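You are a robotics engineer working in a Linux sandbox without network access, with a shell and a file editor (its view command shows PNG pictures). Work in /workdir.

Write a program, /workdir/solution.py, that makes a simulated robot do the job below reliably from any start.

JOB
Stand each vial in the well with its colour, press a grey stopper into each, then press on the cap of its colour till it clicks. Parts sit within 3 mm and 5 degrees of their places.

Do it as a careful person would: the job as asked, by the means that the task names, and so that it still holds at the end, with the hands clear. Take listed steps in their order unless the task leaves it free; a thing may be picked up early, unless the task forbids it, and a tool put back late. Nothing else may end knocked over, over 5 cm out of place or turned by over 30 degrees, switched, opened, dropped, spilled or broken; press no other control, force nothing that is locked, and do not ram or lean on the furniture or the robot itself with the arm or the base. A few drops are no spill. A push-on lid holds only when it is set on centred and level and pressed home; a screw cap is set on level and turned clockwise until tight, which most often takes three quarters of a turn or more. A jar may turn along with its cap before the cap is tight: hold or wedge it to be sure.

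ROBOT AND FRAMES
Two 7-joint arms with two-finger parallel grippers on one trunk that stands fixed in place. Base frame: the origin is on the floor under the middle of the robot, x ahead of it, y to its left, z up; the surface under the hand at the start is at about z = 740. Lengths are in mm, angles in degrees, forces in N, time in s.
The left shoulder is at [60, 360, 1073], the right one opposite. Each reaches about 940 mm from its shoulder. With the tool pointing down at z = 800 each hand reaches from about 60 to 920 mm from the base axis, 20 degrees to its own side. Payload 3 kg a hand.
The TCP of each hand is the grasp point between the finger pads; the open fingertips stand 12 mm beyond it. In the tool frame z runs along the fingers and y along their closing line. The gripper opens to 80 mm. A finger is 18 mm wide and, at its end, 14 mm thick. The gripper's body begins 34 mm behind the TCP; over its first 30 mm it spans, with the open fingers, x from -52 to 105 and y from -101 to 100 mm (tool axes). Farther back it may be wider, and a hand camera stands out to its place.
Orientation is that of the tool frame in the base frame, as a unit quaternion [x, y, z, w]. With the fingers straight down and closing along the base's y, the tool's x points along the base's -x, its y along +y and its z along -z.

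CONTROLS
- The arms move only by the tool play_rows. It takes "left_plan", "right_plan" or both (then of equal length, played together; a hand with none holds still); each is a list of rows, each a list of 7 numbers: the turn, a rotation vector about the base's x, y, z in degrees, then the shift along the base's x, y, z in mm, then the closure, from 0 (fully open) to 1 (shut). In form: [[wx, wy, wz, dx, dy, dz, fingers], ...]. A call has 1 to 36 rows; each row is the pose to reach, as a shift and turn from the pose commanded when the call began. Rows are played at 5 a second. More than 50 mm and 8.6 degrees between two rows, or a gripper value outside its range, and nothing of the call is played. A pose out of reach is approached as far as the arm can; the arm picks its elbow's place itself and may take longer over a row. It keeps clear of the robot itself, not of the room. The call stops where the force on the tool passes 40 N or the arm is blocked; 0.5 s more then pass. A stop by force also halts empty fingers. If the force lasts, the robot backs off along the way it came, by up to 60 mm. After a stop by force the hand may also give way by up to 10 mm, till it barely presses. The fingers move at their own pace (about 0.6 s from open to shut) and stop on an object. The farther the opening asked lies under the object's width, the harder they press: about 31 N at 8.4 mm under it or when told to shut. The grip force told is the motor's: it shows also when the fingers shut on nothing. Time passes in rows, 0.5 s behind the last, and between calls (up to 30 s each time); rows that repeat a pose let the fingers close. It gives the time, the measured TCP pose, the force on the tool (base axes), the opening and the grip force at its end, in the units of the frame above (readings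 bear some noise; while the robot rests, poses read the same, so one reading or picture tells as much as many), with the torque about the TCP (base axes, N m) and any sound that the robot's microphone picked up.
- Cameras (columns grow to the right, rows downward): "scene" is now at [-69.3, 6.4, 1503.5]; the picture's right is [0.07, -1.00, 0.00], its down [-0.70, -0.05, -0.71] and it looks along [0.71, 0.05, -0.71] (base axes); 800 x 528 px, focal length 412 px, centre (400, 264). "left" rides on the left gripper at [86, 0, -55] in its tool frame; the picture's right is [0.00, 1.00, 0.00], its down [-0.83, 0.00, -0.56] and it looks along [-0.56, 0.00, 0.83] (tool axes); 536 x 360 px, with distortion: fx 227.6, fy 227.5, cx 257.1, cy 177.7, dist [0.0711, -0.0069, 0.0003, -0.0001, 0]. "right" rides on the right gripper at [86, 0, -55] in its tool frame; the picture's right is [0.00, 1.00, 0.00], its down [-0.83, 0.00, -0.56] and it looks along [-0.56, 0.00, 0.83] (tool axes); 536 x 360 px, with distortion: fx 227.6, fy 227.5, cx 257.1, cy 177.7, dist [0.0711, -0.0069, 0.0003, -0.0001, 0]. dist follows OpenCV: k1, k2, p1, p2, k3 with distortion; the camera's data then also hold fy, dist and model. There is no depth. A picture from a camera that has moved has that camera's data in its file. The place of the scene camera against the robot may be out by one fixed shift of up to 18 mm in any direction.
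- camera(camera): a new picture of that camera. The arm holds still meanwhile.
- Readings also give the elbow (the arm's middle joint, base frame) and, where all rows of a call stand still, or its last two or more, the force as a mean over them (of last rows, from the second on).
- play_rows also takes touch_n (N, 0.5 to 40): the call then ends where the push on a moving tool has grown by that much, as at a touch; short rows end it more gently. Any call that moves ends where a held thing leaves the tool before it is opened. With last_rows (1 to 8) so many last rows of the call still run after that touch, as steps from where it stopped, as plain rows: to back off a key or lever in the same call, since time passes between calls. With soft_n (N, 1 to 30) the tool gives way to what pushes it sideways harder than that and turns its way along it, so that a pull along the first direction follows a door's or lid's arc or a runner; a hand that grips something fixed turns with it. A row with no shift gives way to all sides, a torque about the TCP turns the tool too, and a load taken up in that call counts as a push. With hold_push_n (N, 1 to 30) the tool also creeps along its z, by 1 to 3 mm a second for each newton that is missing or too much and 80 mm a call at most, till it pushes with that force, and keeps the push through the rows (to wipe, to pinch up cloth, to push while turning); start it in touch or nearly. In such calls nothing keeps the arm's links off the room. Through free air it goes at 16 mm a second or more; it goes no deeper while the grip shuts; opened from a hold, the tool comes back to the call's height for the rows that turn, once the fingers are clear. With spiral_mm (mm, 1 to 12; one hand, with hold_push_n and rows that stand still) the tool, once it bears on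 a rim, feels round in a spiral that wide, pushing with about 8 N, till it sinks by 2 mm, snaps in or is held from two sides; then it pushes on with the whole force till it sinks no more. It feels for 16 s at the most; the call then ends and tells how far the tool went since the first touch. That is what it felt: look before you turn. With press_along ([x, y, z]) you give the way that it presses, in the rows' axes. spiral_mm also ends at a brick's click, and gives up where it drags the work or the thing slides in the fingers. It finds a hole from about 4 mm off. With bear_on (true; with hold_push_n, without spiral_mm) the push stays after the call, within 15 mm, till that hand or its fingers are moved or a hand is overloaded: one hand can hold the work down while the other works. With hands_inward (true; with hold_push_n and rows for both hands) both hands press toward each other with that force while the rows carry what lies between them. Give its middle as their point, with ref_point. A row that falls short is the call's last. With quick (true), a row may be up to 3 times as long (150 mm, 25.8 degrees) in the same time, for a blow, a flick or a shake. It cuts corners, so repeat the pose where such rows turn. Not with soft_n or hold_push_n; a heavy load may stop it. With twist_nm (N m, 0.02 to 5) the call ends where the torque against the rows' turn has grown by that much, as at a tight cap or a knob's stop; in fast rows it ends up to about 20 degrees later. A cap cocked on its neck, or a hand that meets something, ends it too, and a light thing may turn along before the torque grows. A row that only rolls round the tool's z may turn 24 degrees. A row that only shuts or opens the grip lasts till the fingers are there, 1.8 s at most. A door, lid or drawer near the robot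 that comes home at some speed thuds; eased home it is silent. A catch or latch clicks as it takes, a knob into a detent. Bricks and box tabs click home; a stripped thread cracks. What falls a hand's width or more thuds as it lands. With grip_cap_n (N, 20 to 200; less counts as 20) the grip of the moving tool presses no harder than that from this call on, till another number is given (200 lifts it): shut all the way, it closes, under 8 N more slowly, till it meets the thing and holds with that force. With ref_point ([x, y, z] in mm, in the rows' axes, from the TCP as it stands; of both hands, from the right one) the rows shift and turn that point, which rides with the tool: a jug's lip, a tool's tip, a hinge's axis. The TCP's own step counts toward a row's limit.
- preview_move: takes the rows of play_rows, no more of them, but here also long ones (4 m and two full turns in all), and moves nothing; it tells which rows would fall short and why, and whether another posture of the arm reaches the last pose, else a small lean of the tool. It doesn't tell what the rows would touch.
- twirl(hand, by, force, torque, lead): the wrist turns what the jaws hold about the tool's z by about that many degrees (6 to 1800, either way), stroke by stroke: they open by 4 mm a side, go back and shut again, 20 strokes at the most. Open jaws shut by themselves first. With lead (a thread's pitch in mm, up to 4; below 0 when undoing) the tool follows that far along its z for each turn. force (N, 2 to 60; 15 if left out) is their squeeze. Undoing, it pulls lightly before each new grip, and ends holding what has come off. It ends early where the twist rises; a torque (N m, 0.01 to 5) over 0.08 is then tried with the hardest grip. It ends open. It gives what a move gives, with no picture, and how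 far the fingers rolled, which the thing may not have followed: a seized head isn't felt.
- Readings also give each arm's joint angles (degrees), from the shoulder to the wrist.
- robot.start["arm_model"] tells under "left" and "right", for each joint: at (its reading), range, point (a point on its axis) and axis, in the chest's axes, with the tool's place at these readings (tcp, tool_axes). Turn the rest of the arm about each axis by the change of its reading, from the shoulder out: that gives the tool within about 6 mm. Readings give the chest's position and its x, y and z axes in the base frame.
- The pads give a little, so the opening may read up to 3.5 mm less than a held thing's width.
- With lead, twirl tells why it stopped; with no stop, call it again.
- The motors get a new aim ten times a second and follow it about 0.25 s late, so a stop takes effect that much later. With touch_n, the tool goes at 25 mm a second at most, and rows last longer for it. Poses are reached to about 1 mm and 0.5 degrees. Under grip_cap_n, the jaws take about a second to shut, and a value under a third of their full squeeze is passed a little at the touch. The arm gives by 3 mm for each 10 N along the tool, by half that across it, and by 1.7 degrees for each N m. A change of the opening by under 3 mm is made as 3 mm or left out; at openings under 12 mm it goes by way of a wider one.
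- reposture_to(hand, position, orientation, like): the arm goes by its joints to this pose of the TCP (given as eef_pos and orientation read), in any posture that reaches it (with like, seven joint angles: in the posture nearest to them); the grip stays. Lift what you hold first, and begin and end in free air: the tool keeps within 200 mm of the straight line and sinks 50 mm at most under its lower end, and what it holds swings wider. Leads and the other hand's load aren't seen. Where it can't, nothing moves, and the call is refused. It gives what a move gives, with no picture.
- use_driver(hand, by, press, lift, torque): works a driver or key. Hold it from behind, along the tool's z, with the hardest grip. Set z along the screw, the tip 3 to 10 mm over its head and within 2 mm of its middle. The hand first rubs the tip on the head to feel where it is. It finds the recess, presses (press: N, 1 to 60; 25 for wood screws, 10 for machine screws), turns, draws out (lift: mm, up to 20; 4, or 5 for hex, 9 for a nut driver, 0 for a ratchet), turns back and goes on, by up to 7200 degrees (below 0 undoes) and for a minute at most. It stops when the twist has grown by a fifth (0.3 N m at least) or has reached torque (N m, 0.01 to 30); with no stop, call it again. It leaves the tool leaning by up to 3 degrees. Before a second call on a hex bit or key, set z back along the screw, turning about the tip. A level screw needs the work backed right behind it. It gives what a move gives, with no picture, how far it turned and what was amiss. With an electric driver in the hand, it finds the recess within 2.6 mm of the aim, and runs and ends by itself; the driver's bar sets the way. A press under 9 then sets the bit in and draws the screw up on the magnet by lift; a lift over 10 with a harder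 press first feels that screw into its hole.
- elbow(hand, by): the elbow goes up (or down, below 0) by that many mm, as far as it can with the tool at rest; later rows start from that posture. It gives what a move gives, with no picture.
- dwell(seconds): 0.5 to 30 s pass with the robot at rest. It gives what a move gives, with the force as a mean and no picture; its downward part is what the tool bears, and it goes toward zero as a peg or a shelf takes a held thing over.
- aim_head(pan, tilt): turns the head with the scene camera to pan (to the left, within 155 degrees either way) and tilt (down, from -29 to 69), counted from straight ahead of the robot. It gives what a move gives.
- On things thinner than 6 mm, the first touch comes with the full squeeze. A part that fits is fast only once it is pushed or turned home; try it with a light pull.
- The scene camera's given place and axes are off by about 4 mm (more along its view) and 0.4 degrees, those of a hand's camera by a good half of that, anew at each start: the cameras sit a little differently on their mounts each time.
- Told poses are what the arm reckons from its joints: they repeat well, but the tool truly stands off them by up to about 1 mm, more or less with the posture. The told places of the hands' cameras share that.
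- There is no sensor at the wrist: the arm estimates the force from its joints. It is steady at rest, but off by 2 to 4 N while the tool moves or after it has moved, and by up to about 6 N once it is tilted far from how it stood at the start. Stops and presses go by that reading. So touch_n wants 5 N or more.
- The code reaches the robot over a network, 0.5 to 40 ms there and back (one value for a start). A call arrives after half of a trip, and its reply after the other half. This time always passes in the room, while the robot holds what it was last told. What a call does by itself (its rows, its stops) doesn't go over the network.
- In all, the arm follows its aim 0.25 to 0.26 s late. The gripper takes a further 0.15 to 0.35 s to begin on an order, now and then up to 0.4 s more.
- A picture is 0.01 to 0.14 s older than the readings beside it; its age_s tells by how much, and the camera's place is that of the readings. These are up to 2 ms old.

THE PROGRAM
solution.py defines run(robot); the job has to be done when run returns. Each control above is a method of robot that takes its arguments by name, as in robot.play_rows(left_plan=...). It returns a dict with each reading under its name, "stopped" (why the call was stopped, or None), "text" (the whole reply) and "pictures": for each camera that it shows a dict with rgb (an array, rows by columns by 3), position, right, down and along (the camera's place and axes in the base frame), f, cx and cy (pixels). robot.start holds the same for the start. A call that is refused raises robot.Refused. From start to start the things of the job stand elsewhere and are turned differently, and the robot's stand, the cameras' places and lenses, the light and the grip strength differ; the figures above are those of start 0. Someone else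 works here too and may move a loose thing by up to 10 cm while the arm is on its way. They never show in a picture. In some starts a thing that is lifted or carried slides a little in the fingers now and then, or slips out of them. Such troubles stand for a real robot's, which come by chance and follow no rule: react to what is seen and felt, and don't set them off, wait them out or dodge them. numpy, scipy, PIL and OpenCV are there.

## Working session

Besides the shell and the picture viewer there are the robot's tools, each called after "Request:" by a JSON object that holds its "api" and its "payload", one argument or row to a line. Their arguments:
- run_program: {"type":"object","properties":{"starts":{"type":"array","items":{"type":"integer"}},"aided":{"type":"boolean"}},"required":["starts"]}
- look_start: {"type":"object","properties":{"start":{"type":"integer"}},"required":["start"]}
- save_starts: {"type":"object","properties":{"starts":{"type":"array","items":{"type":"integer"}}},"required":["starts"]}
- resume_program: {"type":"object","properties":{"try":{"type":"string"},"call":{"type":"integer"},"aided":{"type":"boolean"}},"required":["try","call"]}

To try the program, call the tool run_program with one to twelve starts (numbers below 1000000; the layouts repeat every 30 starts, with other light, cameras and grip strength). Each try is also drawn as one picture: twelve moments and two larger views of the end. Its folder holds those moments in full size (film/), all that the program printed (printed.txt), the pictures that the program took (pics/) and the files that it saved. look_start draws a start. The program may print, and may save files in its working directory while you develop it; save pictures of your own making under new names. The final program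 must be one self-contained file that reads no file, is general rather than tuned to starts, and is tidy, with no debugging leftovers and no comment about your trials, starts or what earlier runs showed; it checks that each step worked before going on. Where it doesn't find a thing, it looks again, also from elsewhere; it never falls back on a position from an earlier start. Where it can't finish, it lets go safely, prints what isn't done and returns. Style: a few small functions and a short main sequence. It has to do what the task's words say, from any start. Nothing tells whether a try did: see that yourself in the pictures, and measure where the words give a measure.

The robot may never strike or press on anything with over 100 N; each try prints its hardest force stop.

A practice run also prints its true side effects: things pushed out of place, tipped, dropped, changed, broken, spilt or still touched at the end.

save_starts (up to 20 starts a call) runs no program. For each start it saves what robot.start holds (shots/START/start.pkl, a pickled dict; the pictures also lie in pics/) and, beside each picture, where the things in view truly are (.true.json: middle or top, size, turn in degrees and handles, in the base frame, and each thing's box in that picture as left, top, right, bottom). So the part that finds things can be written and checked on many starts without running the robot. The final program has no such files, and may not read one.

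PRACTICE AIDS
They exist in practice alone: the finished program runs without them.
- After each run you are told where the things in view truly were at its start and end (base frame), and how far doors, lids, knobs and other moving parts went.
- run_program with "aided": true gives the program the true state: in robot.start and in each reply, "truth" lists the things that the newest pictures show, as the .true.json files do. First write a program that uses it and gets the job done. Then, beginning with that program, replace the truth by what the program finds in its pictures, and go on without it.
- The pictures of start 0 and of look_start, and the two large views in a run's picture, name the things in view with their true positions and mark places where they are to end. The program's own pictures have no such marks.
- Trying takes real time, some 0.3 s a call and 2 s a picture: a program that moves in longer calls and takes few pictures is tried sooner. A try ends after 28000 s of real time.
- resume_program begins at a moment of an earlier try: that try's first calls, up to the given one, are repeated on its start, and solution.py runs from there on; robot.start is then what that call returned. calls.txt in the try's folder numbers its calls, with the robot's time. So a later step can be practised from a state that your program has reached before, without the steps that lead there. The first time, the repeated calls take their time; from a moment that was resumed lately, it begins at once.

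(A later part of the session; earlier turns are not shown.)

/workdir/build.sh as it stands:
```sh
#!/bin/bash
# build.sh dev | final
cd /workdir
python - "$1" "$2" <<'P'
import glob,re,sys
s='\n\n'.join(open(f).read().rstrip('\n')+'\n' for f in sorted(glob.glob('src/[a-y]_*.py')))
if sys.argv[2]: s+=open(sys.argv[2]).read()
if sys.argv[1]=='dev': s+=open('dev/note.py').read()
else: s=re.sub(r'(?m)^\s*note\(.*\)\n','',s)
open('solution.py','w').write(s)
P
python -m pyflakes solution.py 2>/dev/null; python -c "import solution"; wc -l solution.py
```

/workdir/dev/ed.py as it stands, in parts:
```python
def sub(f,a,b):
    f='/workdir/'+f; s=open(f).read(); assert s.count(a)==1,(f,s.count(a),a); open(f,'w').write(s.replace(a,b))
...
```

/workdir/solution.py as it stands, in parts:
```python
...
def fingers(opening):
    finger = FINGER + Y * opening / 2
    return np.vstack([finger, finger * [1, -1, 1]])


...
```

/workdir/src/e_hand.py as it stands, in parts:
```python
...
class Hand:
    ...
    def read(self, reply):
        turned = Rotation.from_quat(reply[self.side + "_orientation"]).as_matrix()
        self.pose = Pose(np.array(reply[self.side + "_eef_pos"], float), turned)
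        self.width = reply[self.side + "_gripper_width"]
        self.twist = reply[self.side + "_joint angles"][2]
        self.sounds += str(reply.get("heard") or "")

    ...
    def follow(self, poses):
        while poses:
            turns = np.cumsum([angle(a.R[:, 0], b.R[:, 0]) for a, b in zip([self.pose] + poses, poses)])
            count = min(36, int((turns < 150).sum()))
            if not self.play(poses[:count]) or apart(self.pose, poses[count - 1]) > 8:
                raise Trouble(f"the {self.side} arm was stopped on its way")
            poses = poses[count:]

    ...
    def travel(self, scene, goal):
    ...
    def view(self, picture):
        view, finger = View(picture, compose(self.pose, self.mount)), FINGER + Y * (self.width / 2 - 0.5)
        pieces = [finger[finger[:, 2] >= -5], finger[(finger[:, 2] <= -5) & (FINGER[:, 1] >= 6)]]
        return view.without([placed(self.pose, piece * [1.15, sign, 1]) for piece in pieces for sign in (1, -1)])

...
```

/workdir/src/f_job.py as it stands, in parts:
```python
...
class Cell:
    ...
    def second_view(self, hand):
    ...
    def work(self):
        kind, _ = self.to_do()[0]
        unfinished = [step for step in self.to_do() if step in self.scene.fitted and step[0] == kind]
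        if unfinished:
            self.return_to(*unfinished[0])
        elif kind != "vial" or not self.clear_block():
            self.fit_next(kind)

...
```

```bash
cd /workdir && sed -n 420,860p solution.py
```

```text
    total, weight = 0.0, 0.1
    for view in views:
        pixels = view.project(MAP + Z * height)
        seen = view.sample(view.clear, pixels)
        total, weight = total + seen * measure(view.sample(view.rgb, pixels), seen), weight + seen
    return (total / weight).astype(np.float32)


def tint(colour):
    """The measure of how strongly a colour stands out from the other two."""
    k = COLOURS.index(colour)
    return lambda rgb, _: np.clip((rgb[..., k] - np.delete(rgb, k, -1).max(-1)) / (rgb[..., k] + 0.2) - 0.12, 0, 0.25)


def blurred(chart, width):
    return cv2.GaussianBlur(chart, (0, 0), width / CELL)


def best_place(marks, height, yaws):
    """The flat pose at which the marks, each a map and a point, sum up highest."""
    def shifted(chart, offset):
        shift = np.float32([[1, 0, -offset[1] / CELL], [0, 1, -offset[0] / CELL]])
        return cv2.warpAffine(chart, shift, chart.shape[::-1])
    best = (-np.inf, None)
    for yaw in yaws:
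        total = sum(shifted(chart, turn(Z, yaw) @ point) for chart, point in marks)
        if total.max() > best[0]:
            best = total.max(), flat_pose(*MAP.reshape(-1, 3)[total.argmax(), :2], height, yaw)
    return best[1]


def find_board(views):
    dark = blurred(top_view(views, BOARD_TOP, lambda rgb, _: np.clip(0.7 - rgb.mean(-1), 0, 0.25)), 4)
    slopes = np.gradient(dark)
    marks = [(side[0] * slopes[0] + side[1] * slopes[1], point)
             for point, _, side, _ in board_outline(None, None)[::2].astype(np.float32)]
    outline = partial(board_outline, None)
    pose = fit(outline, best_place(marks, BOARD_TOP, range(-12, 13)), views, SLIDE_TURN, (8, 5, 3))
    return pose if match(outline, pose, views, 1.5)[0] > FAIR else None


def find_leaflet(views, board):
    behind = local(board, MAP)[..., 0] > BOARD_HALF[0]
    marks = [(np.minimum(blurred(top_view(views, TABLE + spot[2], tint(colour)), 5), 0.1) * behind, spot)
             for colour, spots in PRINT_SPOTS.items() for spot in spots]
    return best_place(marks, TABLE, range(-12, 13))


def find_block(views):
    distance = np.hypot(*grid(*[np.arange(-18, 19) * CELL] * 2).transpose(2, 0, 1)) - np.mean(RING_RADII)
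    ring = np.exp(-(distance / 4) ** 2) - 0.4 * np.exp(-(distance / 10) ** 2)
    marks = [(cv2.filter2D(top_view(views, BLOCK_TOP, tint(colour)), -1, ring), X * WELL_PITCH * (k - 1))
             for k, colour in enumerate(COLOURS)]
    return refind_block(best_place(marks, BLOCK_TOP, range(0, 360, 2)), views)


def refind_block(pose, views):
    outline = partial(block_outline, None)
    pose = fit(outline, pose, views, SLIDE_TURN)
    return pose if match(outline, pose, views, 0.8)[0] > FAIR else None


def greyness(on_board, rgb, seen):
    """The measure of grey things: lighter than the board, less warm than the table."""
    light, cool = np.log(rgb.mean(-1) + 0.05), np.log((rgb[..., 2] + 0.05) / (rgb[..., 0] + 0.05))
    total = 0.0
    for region, shade in ((on_board, 0.5 * light), (~on_board, 2 * cool)):
        around = blurred(shade * seen * region, 30) / (blurred(seen * region, 30) + 1e-3)
        total = total + region * np.clip(shade - around - 0.02, 0, 0.25)
    return total


def outline_of(part):
    return partial(OUTLINES[part.kind], part.colour)


def score(part, views):
    return match(outline_of(part), part.pose, views, 0.5)[0]


def search(guesses, views, span):
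    """The best fit among the guessed poses of a part, each shifted by up to span."""
    steps = np.linspace(-span, span, 15)
    shifts, found = grid(steps, steps, [0]).reshape(-1, 3), []
    for guess in guesses:
        scores = match(outline_of(guess), guess.pose, views, span / 12, shifts)
        found.append((scores.max(), guess.at(Pose(guess.pose.p + shifts[scores.argmax()], guess.pose.R))))
    best = [part for _, part in sorted(found, key=lambda pair: -pair[0])[:3]]
    fits = [part.at(fit(outline_of(part), part.pose, views, FREE if part.tilt % 180 > 1 else SLIDE)) for part in best]
    return max(fits, key=lambda part: score(part, views))


class Scene:
    """What stands where: the fixtures, the loose parts, and what each well holds."""

    def __init__(self, board, leaflet, block, fitted=()):
        self.board, self.leaflet, self.block = board, leaflet, block
        self.loose, self.fitted = [], set(fitted)

    def seat(self, kind, colour):
        """A part as it is to end, in or over the well of a colour."""
        x, y, _ = placed(self.block, X * WELL_PITCH * (COLOURS.index(colour) - 1))
        return Part(kind, "grey" if kind == "stopper" else colour, flat_pose(x, y, SEAT_HEIGHT[kind]))

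    def parts(self):
        return self.loose + [self.seat(*step) for step in self.fitted]

    def changed(self, without=None, fitted=()):
        """The scene as it would be with a loose part gone and more parts fitted."""
        scene = copy(self)
        scene.loose, scene.fitted = [part for part in self.loose if part is not without], self.fitted | set(fitted)
        return scene

    def with_vials(self, without=None):
        """The scene as it would be once the vials stand in their wells."""
        scene = self.changed(without, [("vial", colour) for colour in COLOURS])
        scene.loose = [part for part in scene.loose if part.kind != "vial"]
        return scene

    def missing(self):
        """Each sort of part with how many are unaccounted for; the easiest to see first."""
        have = Counter((part.kind, part.colour) for part in self.parts())
        need = Counter((kind, self.seat(kind, colour).colour) for kind, colour in STEPS)
        lacking = [(Part(*sort, None), count) for sort, count in (need - have).items()]
        return sorted(lacking, key=lambda pair: ("cap", "vial", "stopper").index(pair[0].kind))

    def boxes(self):
        """Table, board, block and leaflet, each as a pose and half its size."""
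        return [(flat_pose(700, 0, TABLE - 100), np.array([900, 900, 100])),
                (Pose(self.board.p - Z * 50, self.board.R), np.r_[BOARD_HALF, 50]),
                (Pose(self.block.p - Z * 14, self.block.R), np.r_[BLOCK_HALF, 14]),
                (compose(self.leaflet, Pose(np.array([2.0, 0, 113]), turn(Y, 30))), np.array([34, 216, 156]))]

    def gaps(self, points):
        """For each thing, how near it comes to the points."""
        low, high = points.min(0) - 80, points.max(0) + 80
        near = [part for part in self.parts() if (low < part.pose.p).all() and (part.pose.p < high).all()]
        return np.min([box_gap(*box, points) for box in self.boxes()] + [part.gap(points) for part in near], 1)

    def off_board(self, points):
        return (np.abs(local(self.board, points)[..., :2]) - BOARD_HALF).max(-1)

    def board_sides(self):
        rings = [CORNERS * [*(BOARD_HALF + more), 0] - Z * down for more, down in ((-7, 0), (2, 0), (2, 9))]
        return [placed(self.board, np.vstack([ring[[k - 1, k]] for ring in rings])) for k in range(4)]

    def lookalikes(self, kind):
        """The hulls of what could pass for a loose part: block, name tag, fitted parts, leaflet."""
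        hulls = [placed(self.block, grid([-123, 123], [-43, 43], [-28, 1]).reshape(-1, 3)),
                 placed(self.board, grid([-136, -104], [238, 372], [0]).reshape(-1, 3))]
        hulls += [self.seat(*step).hull(3) for step in self.fitted]
        leaflet = [[x, y, z] for x, z in ((-100, 0), (54, 265), (97, 0)) for y in (-214, 214)]
        return hulls if kind == "vial" else hulls + [placed(self.leaflet, leaflet)]

    def unblocked(self, view, part):
        """The view, less the other parts that stand before this one."""
        def distance(one):
            return np.linalg.norm((one.pose.p - view.camera.p)[:2])
        return view.without([other.hull(1) for other in self.parts()
                             if distance(other) < distance(part) and other.gap(part.pose.p) > 10])

    def guesses(self, part, point, tilts):
        outside = self.off_board(point)
        floors = [BOARD_TOP] * int(outside < 25) + [TABLE] * int(outside > -25)
        return [part.at(Pose(point, tipped(tilt, toward))).resting(floor)
                for tilt in tilts for toward in range(0, 360, 20 if tilt % 180 else 360) for floor in floors]

    def seeds(self, part, views, margin):
        """The spots within a margin of the board that hint at such a part, each with its strength."""
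        height, width, clear = SEEDS[part.kind]
        if part.kind == "stopper":
            views = [view.without(self.board_sides()) for view in views]
        measure = partial(greyness, self.off_board(MAP) < 0) if part.kind == "stopper" else tint(part.colour)
        chart = blurred(top_view(views, height, measure), width) / clear
        points = MAP + Z * height
        ahead, aside = local(self.leaflet, points).transpose(2, 0, 1)[:2]
        free = (ahead < np.where(np.abs(aside) < 212, -70, 100)) & (self.off_board(points) < margin)
        free &= box_gap(*self.boxes()[2], points) > 14
        tops = (chart == ndimage.maximum_filter(chart, 11)) & (chart > 0.5) & free
        order = np.argsort(-chart[tops])
        return list(zip(points[tops][order], np.minimum(chart[tops][order], 1.0)))

    def examine(self, part, seed, views, tilts):
        """The score and the pose of the part near a seed; upright unless a tilt fits better."""
        near = [view for view in views if view.shows(seed)] or views
        span = 42 if part.kind == "vial" else 14
        upright = search(self.guesses(part, seed, (0,)), near, span)
        tilted = search(self.guesses(part, seed, tilts), near, span) if tilts else upright
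        in_board = box_gap(*self.boxes()[1], upright.hull()).min() < -3
        better = tilted.tilt > 10 and score(tilted, views) > score(upright, views) + (-0.1 if in_board else 0.04)
        return (score(tilted, views), tilted) if better else (score(upright, views), upright)

    def find(self, part, count, views, margin):
        """Looks all over the views for so many loose parts of one sort; gives the candidates with their scores."""
        views = [view.without(self.lookalikes(part.kind) + [other.hull(2) for other in self.loose]) for view in views]
        fits, found = {}, {}
        for seed, strength in self.seeds(part, views, margin)[:2 * count + 4]:
            if sum(value > SURE for value in fits.values()) < count:
                value, one = self.examine(part, seed, views, TILTS[part.kind])
                fits[one] = value * strength ** 2
        for one in sorted(fits, key=fits.get, reverse=True):
            if all(other.gap(one.pose.p) > 5 for other in found):
                found[one] = fits[one]
        return found

    def seat_score(self, step, views):
        """How well a part shows on its seat; a vial's bare lip looks much like a stopper."""
        seat = self.seat(*step)
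        seen = seat.at(fit(outline_of(seat), seat.pose, views, SHIFT, (3, 2, 1.2)))
        return score(seen, views) - 0.3 * (seat.kind == "stopper")

    def take_stock(self, views, margin, least, tried):
        """Adds the missing parts that show, loose or on their seats. A faint one counts less where a grasp was tried."""
        for part, count in self.missing():
            loose = {one: value * 0.6 ** sum(value < SURE and one.gap(spot) < 10 for spot in tried)
                     for one, value in self.find(part, count, views, margin).items()}
            seats = {step: self.seat_score(step, views) for step in STEPS
                     if step not in self.fitted and str(self.seat(*step)) == str(part)}
            values = loose | seats
            best = sorted(values, key=values.get)[-count:]
            self.loose += [one for one in best if loose.get(one, 0) > least]
            self.fitted |= {step for step in best if seats.get(step, 0) > FAIR}


# ---------------------------------------------------------------- reach and clearance

SIDES = {"left": 1, "right": -1}
SHOULDERS = {side: np.array([60.0, 360.0 * sign, 1073.0]) for side, sign in SIDES.items()}
DOWN = np.diag([-1.0, 1.0, -1.0])
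TIP = np.array([9.0, 0.0, 12.2])
HAND_BOXES = (((-21, 21), (-101, 101), (-100, -34)), ((-52, -28), (-16, 16), (-82, -42)),
              ((75, 110), (-14, 14), (-84, -47)), ((21, 82), (-14, 14), (-95, -68)),
              ((-42, 42), (-42, 42), (-250, -100)), ((-75, -20), (-75, -20), (-150, -115)))
FINGER_BOXES = (((-9, 9), (0, 14), (-5, 12.2)), ((-10, 10), (6, 20), (-20, -5)), ((-10, 10), (10, 26), (-34, -20)))


def skin(box, spacing):
    points = grid(*(np.linspace(a, b, int((b - a) / spacing) + 2) for a, b in box)).reshape(-1, 3)
    return points[np.isclose(points[:, :, None], box).any((1, 2))]


BODY = np.vstack([skin(box, 16) for box in HAND_BOXES])
FINGER = np.vstack([skin(box, 8) for box in FINGER_BOXES])


def fingers(opening):
    finger = FINGER + Y * opening / 2
    return np.vstack([finger, finger * [1, -1, 1]])


def strain(side, tool, slack=0.0):
    """How hard a pose is for the arm, from 0 up; infinite beyond its reach or its wrist's range."""
    shoulder, z = SHOULDERS[side], tool.R[:, 2]
    forearm = unit((tool.p - shoulder) * [1, 1, 0]) - 0.5 * Z
    for _ in range(5):
        out = unit(forearm - z * (forearm @ z))
        span = tool.p - 207 * z - 88 * out - shoulder
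        length, level = np.linalg.norm(span), unit(span * [1, 1, 0])
        fold = np.arccos(np.clip((393 ** 2 + length ** 2 - 327 ** 2) / (2 * 393 * length), -1, 1))
        pitch = np.arcsin(span[2] / length) - fold - np.radians(12)
        forearm = level * np.cos(pitch) + Z * np.sin(pitch)
    roll = SIDES[side] * np.degrees(np.arctan2(np.cross(out, tool.R[:, 0]) @ z, -out @ tool.R[:, 0]))
    roll, bend = abs((roll + 225) % 360 - 180), angle(forearm, z)
    if not 300 < length < 706 + slack / 2 or roll > 135 + slack or not 25 - slack / 2 < bend < 140 + slack:
        return np.inf
    return (max(length - 650, 0) / 40) ** 2 + (max(roll - 90, 0) / 45) ** 2 + (max(45 - bend, 0) / 20) ** 2


def crowding(scene, tool, opening):
    """How near the hand comes to things, from 0 up; infinite where it would touch."""
    gaps = np.r_[scene.gaps(placed(tool, fingers(opening))) + 3, scene.gaps(placed(tool, BODY))]
    return np.inf if gaps.min() < 4.5 else ((np.maximum(18 - gaps, 0) / 9) ** 2).sum()


def swing_of(R):
    """Splits the tool's turn into a lean (a rotation vector) and a yaw."""
    axis = np.cross(R[:, 2], Z)
    lean = unit(axis) * angle(R[:, 2], -Z)
    return lean, heading((turn(lean, -1) @ R @ DOWN)[:, 0])


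def between(a, b, step, turns=0):
    """Poses from a to b, so spaced that each may be one row; with turns, the long way round."""
    (lean_a, yaw_a), (lean_b, yaw_b) = swing_of(a.R), swing_of(b.R)
    yaw = (yaw_b - yaw_a + 180) % 360 - 180
    yaw -= 360 * turns * np.sign(yaw)
    count = int(max(np.linalg.norm(b.p - a.p) / step, (abs(yaw) + np.linalg.norm(lean_b - lean_a)) / 8.2)) + 1
    return [Pose(a.p + (b.p - a.p) * t, turn(lean_a + (lean_b - lean_a) * t, 1) @ turn(Z, yaw_a + yaw * t) @ DOWN)
            for t in np.arange(1, count + 1) / count]


def through(stops, step, turns=0):
    """Poses along the stops; with turns, the middle leg turns the long way round."""
    return [pose for k, (a, b) in enumerate(zip(stops, stops[1:])) if apart(a, b) > 0.01
            for pose in between(a, b, step, turns * (k == 1))]


def route(scene, side, start, goal, opening, held=None):
    """The poses of a clear way from start to goal, or None. A held part is kept low while it can be."""
    points, step = np.vstack([BODY, fingers(opening)] + ([held.hull()] if held else [])), 30 if held else 42
    margin = min([18] + [scene.gaps(placed(pose, points)).min() - 2 for pose in (start, goal)])

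    def clear(pose):
        return strain(side, pose, 20) < np.inf and scene.gaps(placed(pose, points)).min() > margin

    def length(detour):
        back, lift, sloped, turns = detour
        return back / 2 + lift * (2 if held else 1) + 60 * sloped + 99 * turns
    for back, lift, sloped, turns in sorted(product((0, 70, 160), (0, 25, 50, 80, 120), (0, 1), (0, 1)), key=length):
        top = max(start.p[2], goal.p[2])
        first, last = (at_height(pose, (pose.p[2] if sloped else top) + lift) for pose in (start, goal))
        across = [first] + through([first, moved(first, -X * back), moved(last, -X * back), last], step, turns)
        if all(map(clear, across)):
            low = [start] + list(takewhile(clear, (at_height(pose, start.p[2]) for pose in across[1:] if held)))
            way = low[1:] + through([low[-1], across[len(low) - 1]], step) + across[len(low):]
            return way + through([last, goal], step)
    return None


# ---------------------------------------------------------------- grasps

# How far along a part's axis the pads reach, and the part's width there.
GRIPS = {"vial": ((32, 32), (-4, 52), (-20, 52), (-34, 52)), "stopper": ((-1, 31),), "cap": ((-4, 40),)}
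RIGHTS_ITSELF = {"vial": (0,), "stopper": (0, 15, 30), "cap": (0, 15, 30)}
PLAY = 13.0
Hold = namedtuple("Hold", "side pose width cost")
Plan = namedtuple("Plan", "cost hold grasp goal")


def pitched(pitch, point, height):
    """A part's pose in the tool's frame, with its axis through a point at a height of the part."""
    R = turn(Y, pitch) @ DOWN
    return Pose(point - R[:, 2] * height, R)


def holds(part, pitches):
    for (level, width), pitch, side in product(GRIPS[part.kind], pitches, SIDES):
        depth = 8.7 * abs(np.cos(np.radians(pitch))) + 9 * abs(np.sin(np.radians(pitch)))
        pose = pitched(pitch, 3.5 * Z, level + depth)
        if part.at(pose).gap(BODY).min() > 4:
            swings = abs(level + depth + 8) * abs(np.sin(np.radians(part.tilt))) if part.kind == "vial" else 0
            yield Hold(side, pose, width, (pitch != 0) + swings / 12)


def tool_poses(part, inside):
    """The tool's poses, closing level, that have the part at this pose in the tool's frame."""
    axis = part.pose.R[:, 2]
    turns = ([tipped(part.tilt, heading(axis)) @ turn(Z, spin) for spin in (0, 180)] if 5 < part.tilt < 175
             else [tipped(180 * (axis[2] < 0), yaw) for yaw in range(0, 360, 15)])
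    tools = [compose(Pose(part.pose.p, R), inverse(inside)) for R in turns]
    return [tool for tool in tools if tool.R[2, 2] < -0.4]


def best_tool(scene, hold, tools, near, inertia=0.007):
    """The cost of the easiest of these tool poses and that pose; each degree turned from near costs too."""
    def effort(tool):
        lean, turned = angle(tool.R[:, 2], -Z), angle(tool.R[:, 0], near.R[:, 0])
        return strain(hold.side, tool) + (lean / 18) ** 2 + inertia * turned
    best = np.inf, None
    for cost, tool in sorted(((effort(tool), tool) for tool in tools), key=lambda pair: pair[0]):
        if cost < best[0]:
            best = min(best, (cost + crowding(scene, tool, hold.width + PLAY), tool), key=lambda pair: pair[0])
    return best


def grasps(scene, part, hands, pitches):
    """Each hold that a hand can take of a part, with its cost and the tool's pose; the easiest first."""
    rest, found = scene.changed(without=part), []
    for hold in holds(part, pitches):
        cost, tool = best_tool(rest, hold, tool_poses(part, hold.pose), hands[hold.side])
        if tool:
            found.append((cost + hold.cost, hold, tool))
    return sorted(found, key=lambda three: three[0])


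def plan_fitting(scene, part, seat, hands):
    """The easiest way to take an upright part straight to its seat, or None."""
    plans, rest = [], scene.changed(without=part)
    for cost, hold, grasp in grasps(scene, part, hands, range(-30, 31, 10)) if part.tilt < 5 else ():
        more, tool = best_tool(rest, hold, tool_poses(seat, hold.pose), grasp)
        if tool and hold.width < 50:
            plans.append(Plan(cost + more, hold, grasp, seat))
    return min(plans, key=lambda plan: plan.cost, default=None)


def free_spots(scene, part):
    """Spots on the board with room all round, the roomiest and nearest first."""
    spots = placed(scene.board, grid([-85, -35, 15], np.arange(-300, 301, 40), [0]).reshape(-1, 3))
    tag = placed(scene.board, [-120, 305, 0])

    def cost(spot):
        room = min(scene.gaps((spot + Z * 20)[None])[2:].min(), np.linalg.norm(spot - tag) - 60)
        reach = min(np.linalg.norm((spot - shoulder)[:2]) for shoulder in SHOULDERS.values())
        way = np.linalg.norm(spot - part.pose.p)
        return np.inf if room < 45 else (max(110 - room, 0) / 20) ** 2 + way / 80 + max(reach - 650, 0) / 30
    return sorted((spot for spot in spots if cost(spot) < np.inf), key=cost)


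def set_downs(part, spot, tilts):
    """The poses in which a part may be let go on a spot, for each of these tilts."""
    return [part.at(Pose(spot, tipped(tilt, toward))).resting(BOARD_TOP)
            for tilt in tilts for toward in range(0, 360, 30 if tilt else 360)]


def best_set_down(scene, hold, goals, near):
    best = np.inf, None, None
    for goal in goals:
        cost, tool = best_tool(scene, hold, tool_poses(goal, hold.pose), near)
        tipping = (goal.tilt / 15) ** 2 if goal.tilt < 45 else 0
        best = min(best, (cost + tipping, tool, goal), key=lambda three: three[0])
    return best


def plan_move(scene, part, hands, choices):
    """The easiest way to take a part to one of the goals in the first list that has a way."""
    rest = scene.changed(without=part)
    options = grasps(scene, part, hands, range(-150, 151, 10))
    for goals in choices:
        best = Plan(np.inf, None, None, None)
        for cost, hold, grasp in options:
            if cost < best.cost:
                more, _, goal = best_set_down(rest, hold, goals, grasp)
                best = min(best, Plan(cost + more, hold, grasp, goal), key=lambda plan: plan.cost)
        if best.hold:
            return best
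    return None


def plan_staging(scene, part, hands, usable):
    """The easiest way to stand a part on a usable free spot, or else to lay it so that it can be stood up."""
    rest = scene.changed(without=part)
    spots = list(islice(filter(usable, free_spots(rest, part)), 3))
    upright = [set_downs(part, spot, RIGHTS_ITSELF[part.kind]) for spot in spots]

    def best_lying(spot):
        plans = {goal: plan_move(rest, goal, hands, upright) for goal in set_downs(part, spot, (90,))}
        least = min((plan.cost for plan in plans.values() if plan), default=0)
        return [goal for goal, plan in plans.items() if plan and plan.cost < least + 2]
    return plan_move(scene, part, hands, chain(upright, map(best_lying, spots)))
```

```bash
cd /workdir && sed -n 860,1301p solution.py
```

```text
# ---------------------------------------------------------------- the hands

SQUASHED = {"vial": 1.0, "stopper": np.array([1.015, 0.945, 1.0]), "cap": 1.0}


class Trouble(Exception):
    """A step did not go as it should."""


class Hand:
    """One arm with its gripper and its camera."""

    def __init__(self, robot, side):
        self.robot, self.side = robot, side
        self.held, self.sounds = None, ""
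        self.read(robot.start)
        self.opening = self.width
        self.mount = find_mount(robot.start["pictures"][side], self.pose, self.width)

    def read(self, reply):
        turned = Rotation.from_quat(reply[self.side + "_orientation"]).as_matrix()
        self.pose = Pose(np.array(reply[self.side + "_eef_pos"], float), turned)
        self.width = reply[self.side + "_gripper_width"]
        self.twist = reply[self.side + "_joint angles"][2]
        self.sounds += str(reply.get("heard") or "")

    def rows(self, poses):
        return [[*Rotation.from_matrix(pose.R @ self.pose.R.T).as_rotvec(degrees=True).tolist(),
                 *(pose.p - self.pose.p).tolist(), float(np.clip(1 - self.opening / 80, 0, 1))] for pose in poses]

    def play(self, poses, **options):
        """Plays one call and tells whether it ran to its end."""
        reply = self.robot.play_rows(**{self.side + "_plan": self.rows(poses)}, **options)
        self.read(reply)
        if self.held and (self.width < 12 or "left the tool" in (reply["stopped"] or "")):
            part, self.held = self.held, None
            raise Trouble(f"the {part} slipped out of the fingers")
        return not reply["stopped"]

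    def follow(self, poses):
        while poses:
            turns = np.cumsum([angle(a.R[:, 0], b.R[:, 0]) for a, b in zip([self.pose] + poses, poses)])
            count = min(36, int((turns < 150).sum()))
            if not self.play(poses[:count]) or apart(self.pose, poses[count - 1]) > 8:
                raise Trouble(f"the {self.side} arm was stopped on its way")
            poses = poses[count:]

    def rise(self, height, step=25):
        """Goes straight up to a height, if it is lower. Out of a press, the first go falls short."""
        for _ in range(2):
            if height > self.pose.p[2] + 3 and not self.play(between(self.pose, at_height(self.pose, height), step)):
                raise Trouble(f"the {self.side} arm was stopped on its way up")

    def travel(self, scene, goal):
        way = route(scene, self.side, self.pose, goal, max(self.width, self.opening), self.held)
        if way is None:
            raise Trouble(f"the {self.side} hand has no clear way")
        self.follow(way)
        if abs(self.twist) > 30:
            self.read(self.robot.elbow(hand=self.side, by=200))

    def feel(self, goal, step, force):
        """Goes straight down to the goal, unless it touches something first; tells whether it did."""
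        return not self.play(between(at_height(goal, self.pose.p[2]), goal, step), touch_n=force)

    def push(self, goal, force):
        """Goes down toward the goal till it pushes with that force, and comes back."""
        back = between(goal, self.pose, 15)
        self.play(between(self.pose, goal, 1.2) + [goal] * 2 + back, touch_n=force, last_rows=len(back))

    def feel_round(self):
        self.play([self.pose] * 2, hold_push_n=9, spiral_mm=5, press_along=[0, 0, -1])

    def grip(self, opening):
        self.opening = opening
        self.play([self.pose] * 2)

    def release(self, width):
        self.held = None
        self.grip(width + PLAY)

    def view(self, picture):
        view, finger = View(picture, compose(self.pose, self.mount)), FINGER + Y * (self.width / 2 - 0.5)
        pieces = [finger[finger[:, 2] >= -5], finger[(finger[:, 2] <= -5) & (FINGER[:, 1] >= 6)]]
        return view.without([placed(self.pose, piece * [1.15, sign, 1]) for piece in pieces for sign in (1, -1)])

    def look(self):
        reply = self.robot.camera(camera=self.side)
        return self.view(reply["pictures"][self.side])

    def carried(self):
        """The held part, in the base frame."""
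        return self.held.at(compose(self.pose, self.held.pose))

    def measure_held(self, view):
        """Finds out how the held part sits between the fingers: as taken, slid down, or swung too."""
        part, (x, y, z) = self.carried(), self.pose.R.T
        down = unit(np.cross(y, np.cross(y, Z)))

        def outline(eye):
            return outline_of(part)(eye) * SQUASHED[part.kind]

        def best_fit(poses, shifts, freedom):
            scores = [match(outline, pose, [view], 0.7, shifts) for pose in poses]
            fits = [fit(outline, moved(poses[k], shifts[scores[k].argmax()]), [view], freedom, (1.5, 1, 1))
                    for k in np.argsort([-row.max() for row in scores])[:4]]
            return max(((match(outline, pose, [view], 0.4)[0], pose) for pose in fits), key=lambda pair: pair[0])
        found = [best_fit([part.pose], np.zeros((1, 3)), along(down, y)),
                 best_fit([part.pose], np.arange(2, 15, 0.5)[:, None] * down, along(down, y))]
        if part.kind != "stopper":
            swung = [nudged(part.pose, np.r_[0 * X, y * swing]) for swing in range(-30, 31, 5)]
            shifts = grid(np.arange(-10, 10.1), [0], np.arange(-10, 14.1)).reshape(-1, 3) @ self.pose.R.T
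            found.append(best_fit(swung, shifts, np.vstack([along(x, y, z), np.r_[0 * X, y]])))
        value, pose = found[np.argmax([value - 0.08 * k for k, (value, _) in enumerate(found)])]
        if value > FAIR:
            self.held = part.at(compose(inverse(self.pose), pose))


# ---------------------------------------------------------------- the job

# Poses of the left hand (x, y, z, yaw, lean) for looking round; the right hand mirrors them.
LOOKOUTS = ((470, 260, 960, 0, 5), (690, 380, 1020, 0, -5), (700, 150, 1010, -15, -15))
MORE_LOOKOUTS = ((740, 300, 1000, 50, -15), (560, 420, 980, -60, 0), (430, 170, 1000, -20, -20))
PARKED = (400, 500, 1040, 0, 0)
HOVER, LIFT, AIMING = 888.0, 36.0, 52.0
# Heights over a part's seat: from where it is felt in, and under which it counts as in.
ENTRY = {"vial": 26.0, "stopper": 12.0, "cap": 17.0}
SEATED = {"vial": 9.0, "stopper": 5.5, "cap": 6.0}
PATIENCE = 10


def lookout(side, x, y, z, yaw, lean):
    sign = SIDES[side]
    return Pose(np.array([x, sign * y, z], float), turn(Z, sign * yaw) @ turn(Y, -lean) @ DOWN)


def hover(tool):
    return at_height(tool, max(HOVER, tool.p[2] + 50))


class Cell:
    """The two hands and what they know of the scene."""

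    def __init__(self, robot):
        self.robot = robot
        self.hands = {side: Hand(robot, side) for side in SIDES}
        self.scene, self.done, self.tried = None, set(), []

    def poses(self):
        return {side: hand.pose for side, hand in self.hands.items()}

    def to_do(self):
        return [step for step in STEPS if step not in self.done]

    # ------------------------------------------------------------ looking

    def withdraw(self, place):
        """Takes both hands to a place, the one that is farther in first."""
        for hand in sorted(self.hands.values(), key=lambda hand: -apart(hand.pose, lookout(hand.side, *PARKED))):
            hand.travel(self.scene, lookout(hand.side, *place))

    def look_from(self, places):
        """Both hands' views from each of these places."""
        views = []
        for place in places:
            ways = {side: between(hand.pose, lookout(side, *place), 45) for side, hand in self.hands.items()}
            count = max(map(len, ways.values()))
            reply = self.robot.play_rows(**{side + "_plan": self.hands[side].rows(way + way[-1:] * (count - len(way)))
                                            for side, way in ways.items()})
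            for hand in self.hands.values():
                hand.read(reply)
            views += [hand.look() for hand in self.hands.values()]
        return views

    def survey(self):
        """Looks round till fixtures and parts are found, or no place to look from is left."""
        old, views = self.scene, []
        for hand in self.hands.values():
            hand.opening = 80
        if old:
            self.withdraw(LOOKOUTS[0])
        for places, margin, least in ((LOOKOUTS, 130, FAIR), (MORE_LOOKOUTS, 260, FAINT)):
            views += self.look_from(places)
            board, block = old.board if old else find_board(views), find_block(views)
            if board and block:
                self.scene = Scene(board, find_leaflet(views, board), block, self.done)
                self.scene.take_stock(views, margin, least, self.tried)
                if not self.scene.missing():
                    break
        if self.scene is old:
            raise Trouble("the board or the block is not in sight")

    def second_view(self, hand):
        x, y, _ = hand.pose.R.T
        for shift in (y * 70, -y * 70, -x * 60, x * 60):
            goal = moved(hand.pose, shift * [1, 1, 0])
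            if strain(hand.side, goal) < np.inf and crowding(self.scene, goal, hand.width) < 1:
                hand.travel(self.scene, goal)
                break
        return hand.look()

    def look_closely(self, hand, part):
        """Corrects a loose part's pose from nearby; it may have been moved."""
        scene, views = self.scene.changed(without=part), [hand.look()]

        def examine(tilts):
            return scene.examine(part, part.pose.p, [scene.unblocked(view, part) for view in views], tilts)
        value, seen = examine(())
        if value < SURE or part.tilt > 5 or scene.off_board(seen.pose.p) > -8:
            views.append(self.second_view(hand))
            value, seen = examine(TILTS[part.kind])
        if value < SURE:
            others = [one for one, other in scene.find(part, 1, views, 260).items()
                      if other > FAIR and np.linalg.norm(one.pose.p - part.pose.p) < 150]
            if not others and value < FAIR + 0.1:
                raise Trouble(f"the {part} is no longer where it was")
            seen = others[0] if others else seen
        part.pose = seen.pose

    def see_vial(self, view, colour):
        """Corrects the block's pose; gives how well a vial shows in this well, and how far off its middle."""
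        rings = view.without([self.scene.seat(*step).hull(2) for step in self.scene.fitted])
        block = refind_block(self.scene.block, [rings]) or find_block([rings])
        if not block:
            raise Trouble("the block is no longer where it was")
        self.scene.block = block
        vial = self.scene.seat("vial", colour)
        seen = vial.at(fit(outline_of(vial), vial.pose, [view], SLIDE, (3, 2, 1.2, 1)))
        return score(seen, [view]), seen.pose.p - vial.pose.p

    # ------------------------------------------------------------ handling

    def take_turn(self, side):
        """Gets the other hand out of the way."""
        for other, hand in self.hands.items():
            if other != side and apart(hand.pose, lookout(other, *PARKED)) > 20:
                hand.travel(self.scene, lookout(other, *PARKED))
        return self.hands[side]

    def pick(self, part, planner):
        """Takes a loose part, by the best plan for it once it has been seen from nearby."""
        plan = planner()
        self.tried += [part.pose.p] if plan else []
        for _ in range(4):
            if not plan:
                return None
            hand, before = self.take_turn(plan.hold.side), part.pose.p
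            hand.opening = plan.hold.width + PLAY
            hand.travel(self.scene, hover(plan.grasp))
            self.look_closely(hand, part)
            plan = planner()
            if plan and plan.hold.side == hand.side and np.linalg.norm(part.pose.p - before) < 15:
                break
        else:
            raise Trouble(f"the {part} does not keep its place")
        hand.opening = plan.hold.width + PLAY
        hand.travel(self.scene, hover(plan.grasp))
        if hand.feel(plan.grasp, 5, 9) and hand.pose.p[2] > plan.grasp.p[2] + 2:
            raise Trouble(f"the fingers met something on their way to the {part}")
        hand.grip(0)
        if not -6 < hand.width - plan.hold.width < 2.5:
            hand.release(plan.hold.width)
            raise Trouble(f"the fingers did not close on the {part}")
        inside = compose(inverse(hand.pose), compose(plan.grasp, plan.hold.pose))
        hand.held, hand.sounds = part.at(Pose(inside.p * [1, 0, 1], plan.hold.pose.R)), ""
        self.scene.loose.remove(part)
        hand.rise(hand.pose.p[2] + LIFT, 15)
        return plan

    def tool_for(self, hand, hold, goal, inertia=0.007):
        """The tool's pose that brings the held part, as it now sits, to the goal."""
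        _, tool = best_tool(self.scene, hold, tool_poses(goal, hand.held.pose), hand.pose, inertia)
        if not tool:
            raise Trouble(f"the {hand.held} cannot be brought to its place in this grip")
        return tool

    def set_down(self, hand, hold, goal):
        """Lowers the held part on to the board and lets go."""
        tool = self.tool_for(hand, hold, goal)
        hand.travel(self.scene, moved(tool, Z * LIFT))
        if not hand.feel(moved(tool, Z * 5), 5, 9):
            hand.feel(moved(tool, -Z * 8), 2, 6)
        hand.release(hold.width)
        self.scene.loose.append(goal if goal.tilt > 45 else goal.at(flat_pose(*goal.pose.p)).resting(BOARD_TOP))
        hand.rise(hover(hand.pose).p[2])

    def stage(self, part, colour):
        """Moves a part to a free spot from which it can be fitted; tells whether there was a way."""
        def usable(spot):
            scene = self.scene.changed(without=part) if part.kind == "vial" else self.scene.with_vials(part)
            standing = part.at(flat_pose(*spot)).resting(BOARD_TOP)
            return plan_fitting(scene, standing, scene.seat(part.kind, colour), self.poses())
        plan = self.pick(part, lambda: plan_staging(self.scene, part, self.poses(), usable))
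        if plan:
            self.set_down(self.hands[plan.hold.side], plan.hold, plan.goal)
        return bool(plan)

    def aim(self, view, kind, colour):
        """Measures a seat from nearby: the well, or the vial in it."""
        value, offset = self.see_vial(view, colour)
        seat = self.scene.seat(kind, colour)
        return seat.at(moved(seat.pose, offset)) if kind != "vial" and value > FAIR else seat

    def insert(self, hand, hold, kind, colour):
        """Lowers the held part into its seat and lets go; where it catches, it is felt in."""
        def proud():
            return hand.carried().pose.p[2] - seat.pose.p[2]
        tool = self.tool_for(hand, hold, self.scene.seat(kind, colour))
        for _ in range(3):
            hand.travel(self.scene, moved(tool, Z * AIMING))
            view = hand.look()
            hand.measure_held(view)
            seat = self.aim(view.without([hand.carried().hull(2)]), kind, colour)
            before, tool = tool, self.tool_for(hand, hold, seat, 1)
            if apart(before, tool) > 15:
                continue
            if not hand.feel(moved(tool, Z * ENTRY[kind]), 5, 9):
                hand.feel(moved(tool, -Z * 12), 2, 8)
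            if proud() > SEATED[kind]:
                hand.feel_round()
            if -9 < proud() <= SEATED[kind]:
                hand.release(hold.width)
                self.scene.fitted.add((kind, colour))
                return seat
            hand.rise(tool.p[2] + AIMING)
        raise Trouble(f"the {hand.held} does not go in")

    def press(self, hand, seat):
        """Presses on the seated part with the shut fingertips, till it clicks."""
        hand.grip(0)
        tip = TIP * [np.clip(-15 * hand.pose.R[2, 0], -1, 1), 1, 1]
        tool = Pose(seat.pose.p + Z * DRUMS[seat.kind][-1][2] - hand.pose.R @ tip, hand.pose.R)
        for force, depth in ((26, 16), (34, 21)):
            hand.follow(between(hand.pose, moved(tool, Z * 6), 10))
            hand.push(moved(tool, -Z * depth), force)
            if "snap" in hand.sounds:
                return
        raise Trouble(f"the {seat} did not click")

    def finish(self, hand, seat, colour):
        """From just above a seated part: checks a vial, presses a stopper or a cap home."""
        if seat.kind == "vial":
            hand.rise(HOVER + 8)
            value, offset = self.see_vial(hand.look(), colour)
            if value < FAIR or np.linalg.norm(offset) > 3:
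                raise Trouble(f"the {colour} vial does not stand in its well")
        else:
            self.press(hand, seat)
        self.done.add((seat.kind, colour))
        hand.rise(HOVER + 8)

    def return_to(self, kind, colour):
        """Goes back to a part that sits on its seat, but is not finished."""
        scene, seat = copy(self.scene), self.scene.seat(kind, colour)
        scene.fitted = scene.fitted - {(kind, colour)}
        options = grasps(scene, seat, self.poses(), range(-30, 31, 10))
        if not options:
            raise Trouble(f"the {seat} on its seat is out of reach")
        _, hold, tool = options[0]
        hand = self.take_turn(hold.side)
        hand.opening, hand.sounds = hold.width + PLAY, ""
        hand.travel(self.scene, moved(tool, Z * AIMING))
        self.finish(hand, self.aim(hand.look(), kind, colour), colour)

    def fit_next(self, kind):
        """Fits the easiest part of this kind, or else puts one where it can be fitted from."""
        scene = self.scene

        def planner(part, colour):
            return plan_fitting(scene, part, scene.seat(kind, colour), self.poses())
        pairs = [(part, colour) for colour in COLOURS if (kind, colour) not in scene.fitted
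                 for part in scene.loose if str(part) == str(scene.seat(kind, colour))]
        costs = {pair: plan.cost for pair in pairs for plan in [planner(*pair)] if plan}
        if not costs:
            if not any(self.stage(*pair) for pair in pairs):
                raise Trouble(f"no loose {kind} is in sight and within reach")
            return
        part, colour = min(costs, key=costs.get)
        plan = self.pick(part, partial(planner, part, colour))
        if plan:
            hand = self.hands[plan.hold.side]
            seat = self.insert(hand, plan.hold, kind, colour)
            hand.rise(hand.pose.p[2] + 22)
            self.finish(hand, seat, colour)

    def clear_block(self):
        """Moves away a cap or stopper that the vials in their wells would shut in; tells whether it did."""
        def cost(scene, part):
            options = grasps(scene, part, self.poses(), range(-60, 61, 10))
            return options[0][0] if options else np.inf
        near = [part for part in self.scene.loose
                if part.kind != "vial" and box_gap(*self.scene.boxes()[2], part.pose.p) < 110]
        return any(self.stage(part, part.colour if part.kind == "cap" else "green")
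                   for part in near if cost(self.scene.with_vials(), part) > cost(self.scene, part) + 3)

    def work(self):
        kind, _ = self.to_do()[0]
        unfinished = [step for step in self.to_do() if step in self.scene.fitted and step[0] == kind]
        if unfinished:
            self.return_to(*unfinished[0])
        elif kind != "vial" or not self.clear_block():
            self.fit_next(kind)

    def let_go(self):
        """Puts down what is held and lifts the hands."""
        for hand in self.hands.values():
            if hand.held:
                hand.rise(hover(hand.pose).p[2])
                hold, spots = Hold(hand.side, hand.held.pose, hand.width + 2, 0), free_spots(self.scene, hand.carried())
                for tilts, spot in product((RIGHTS_ITSELF[hand.held.kind], (90,)), spots[:6]):
                    _, tool, goal = best_set_down(self.scene, hold, set_downs(hand.held, spot, tilts), hand.pose)
                    if tool:
                        self.set_down(hand, hold, goal)
                        break
                else:
                    raise Trouble(f"there is no room to put down the {hand.held}")
            hand.rise(HOVER)


def run(robot):
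    cell, sure, idle = Cell(robot), False, 0
    while cell.to_do() and idle < PATIENCE:
        left = len(cell.to_do())
        try:
            if not sure:
                cell.let_go()
                cell.survey()
            cell.work()
            sure = True
        except (Trouble, robot.Refused) as trouble:
            print(f"Looking again: {trouble}.")
            sure = False
        idle = 0 if len(cell.to_do()) < left else idle + 1
    try:
        cell.let_go()
        if cell.scene:
            cell.withdraw(PARKED)
    except (Trouble, robot.Refused) as trouble:
        print(f"The hands are not parked: {trouble}.")
    for kind, colour in cell.to_do():
        print(f"Not done: the {kind} at the {colour} well.")
```

```bash
cd /workdir && cat dev/ed.py && cat > /tmp/e1.py <<'EOF'
exec(open('dev/ed.py').read())
sub('src/c_find.py','"""Adds the missing parts that show, loose or on their seats. A faint one counts less where a grasp was tried."""','"""Adds the missing parts that show, loose or seated. A faint one counts less where a grasp was tried."""')
sub('src/e_hand.py','''    def follow(self, poses):
''','''    def follow(self, poses):
        """Goes along the poses, in as many calls as that takes."""
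''')
sub('src/e_hand.py','''    def travel(self, scene, goal):
''','''    def travel(self, scene, goal):
        """Goes to the goal by a clear way, and keeps the elbow up."""
''')
sub('src/e_hand.py','''    def view(self, picture):
''','''    def view(self, picture):
        """The view in a picture of this hand's camera, less its own fingers."""
''')
sub('src/f_job.py','''    def second_view(self, hand):
''','''    def second_view(self, hand):
        """A view from a step aside."""
''')
sub('src/f_job.py','''    def work(self):
''','''    def work(self):
        """Does the next piece of the job: all vials first, then the stoppers, then the caps."""
''')
EOF
python3 /tmp/e1.py && ./build.sh final && awk 'length>120' solution.py; wc -l solution.py; python3 -m pyflakes solution.py 2>&1 | head; python3 -c "import ast;ast.parse(open('solution.py').read())"; grep -n "note(\|truth\|open(" solution.py; cp solution.py v/final_a.py
```

```text
def sub(f,a,b):
    f='/workdir/'+f; s=open(f).read(); assert s.count(a)==1,(f,s.count(a),a); open(f,'w').write(s.replace(a,b))
def cut(f,a,b,new):
    "replace from a up to (not including) b"
    f='/workdir/'+f; s=open(f).read(); assert s.count(a)==1,(f,s.count(a),a); i=s.index(a); j=s.index(b,i) if b else len(s); open(f,'w').write(s[:i]+new+s[j:])
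1306 solution.py
1306 solution.py
python3.13: No module named pyflakes
```

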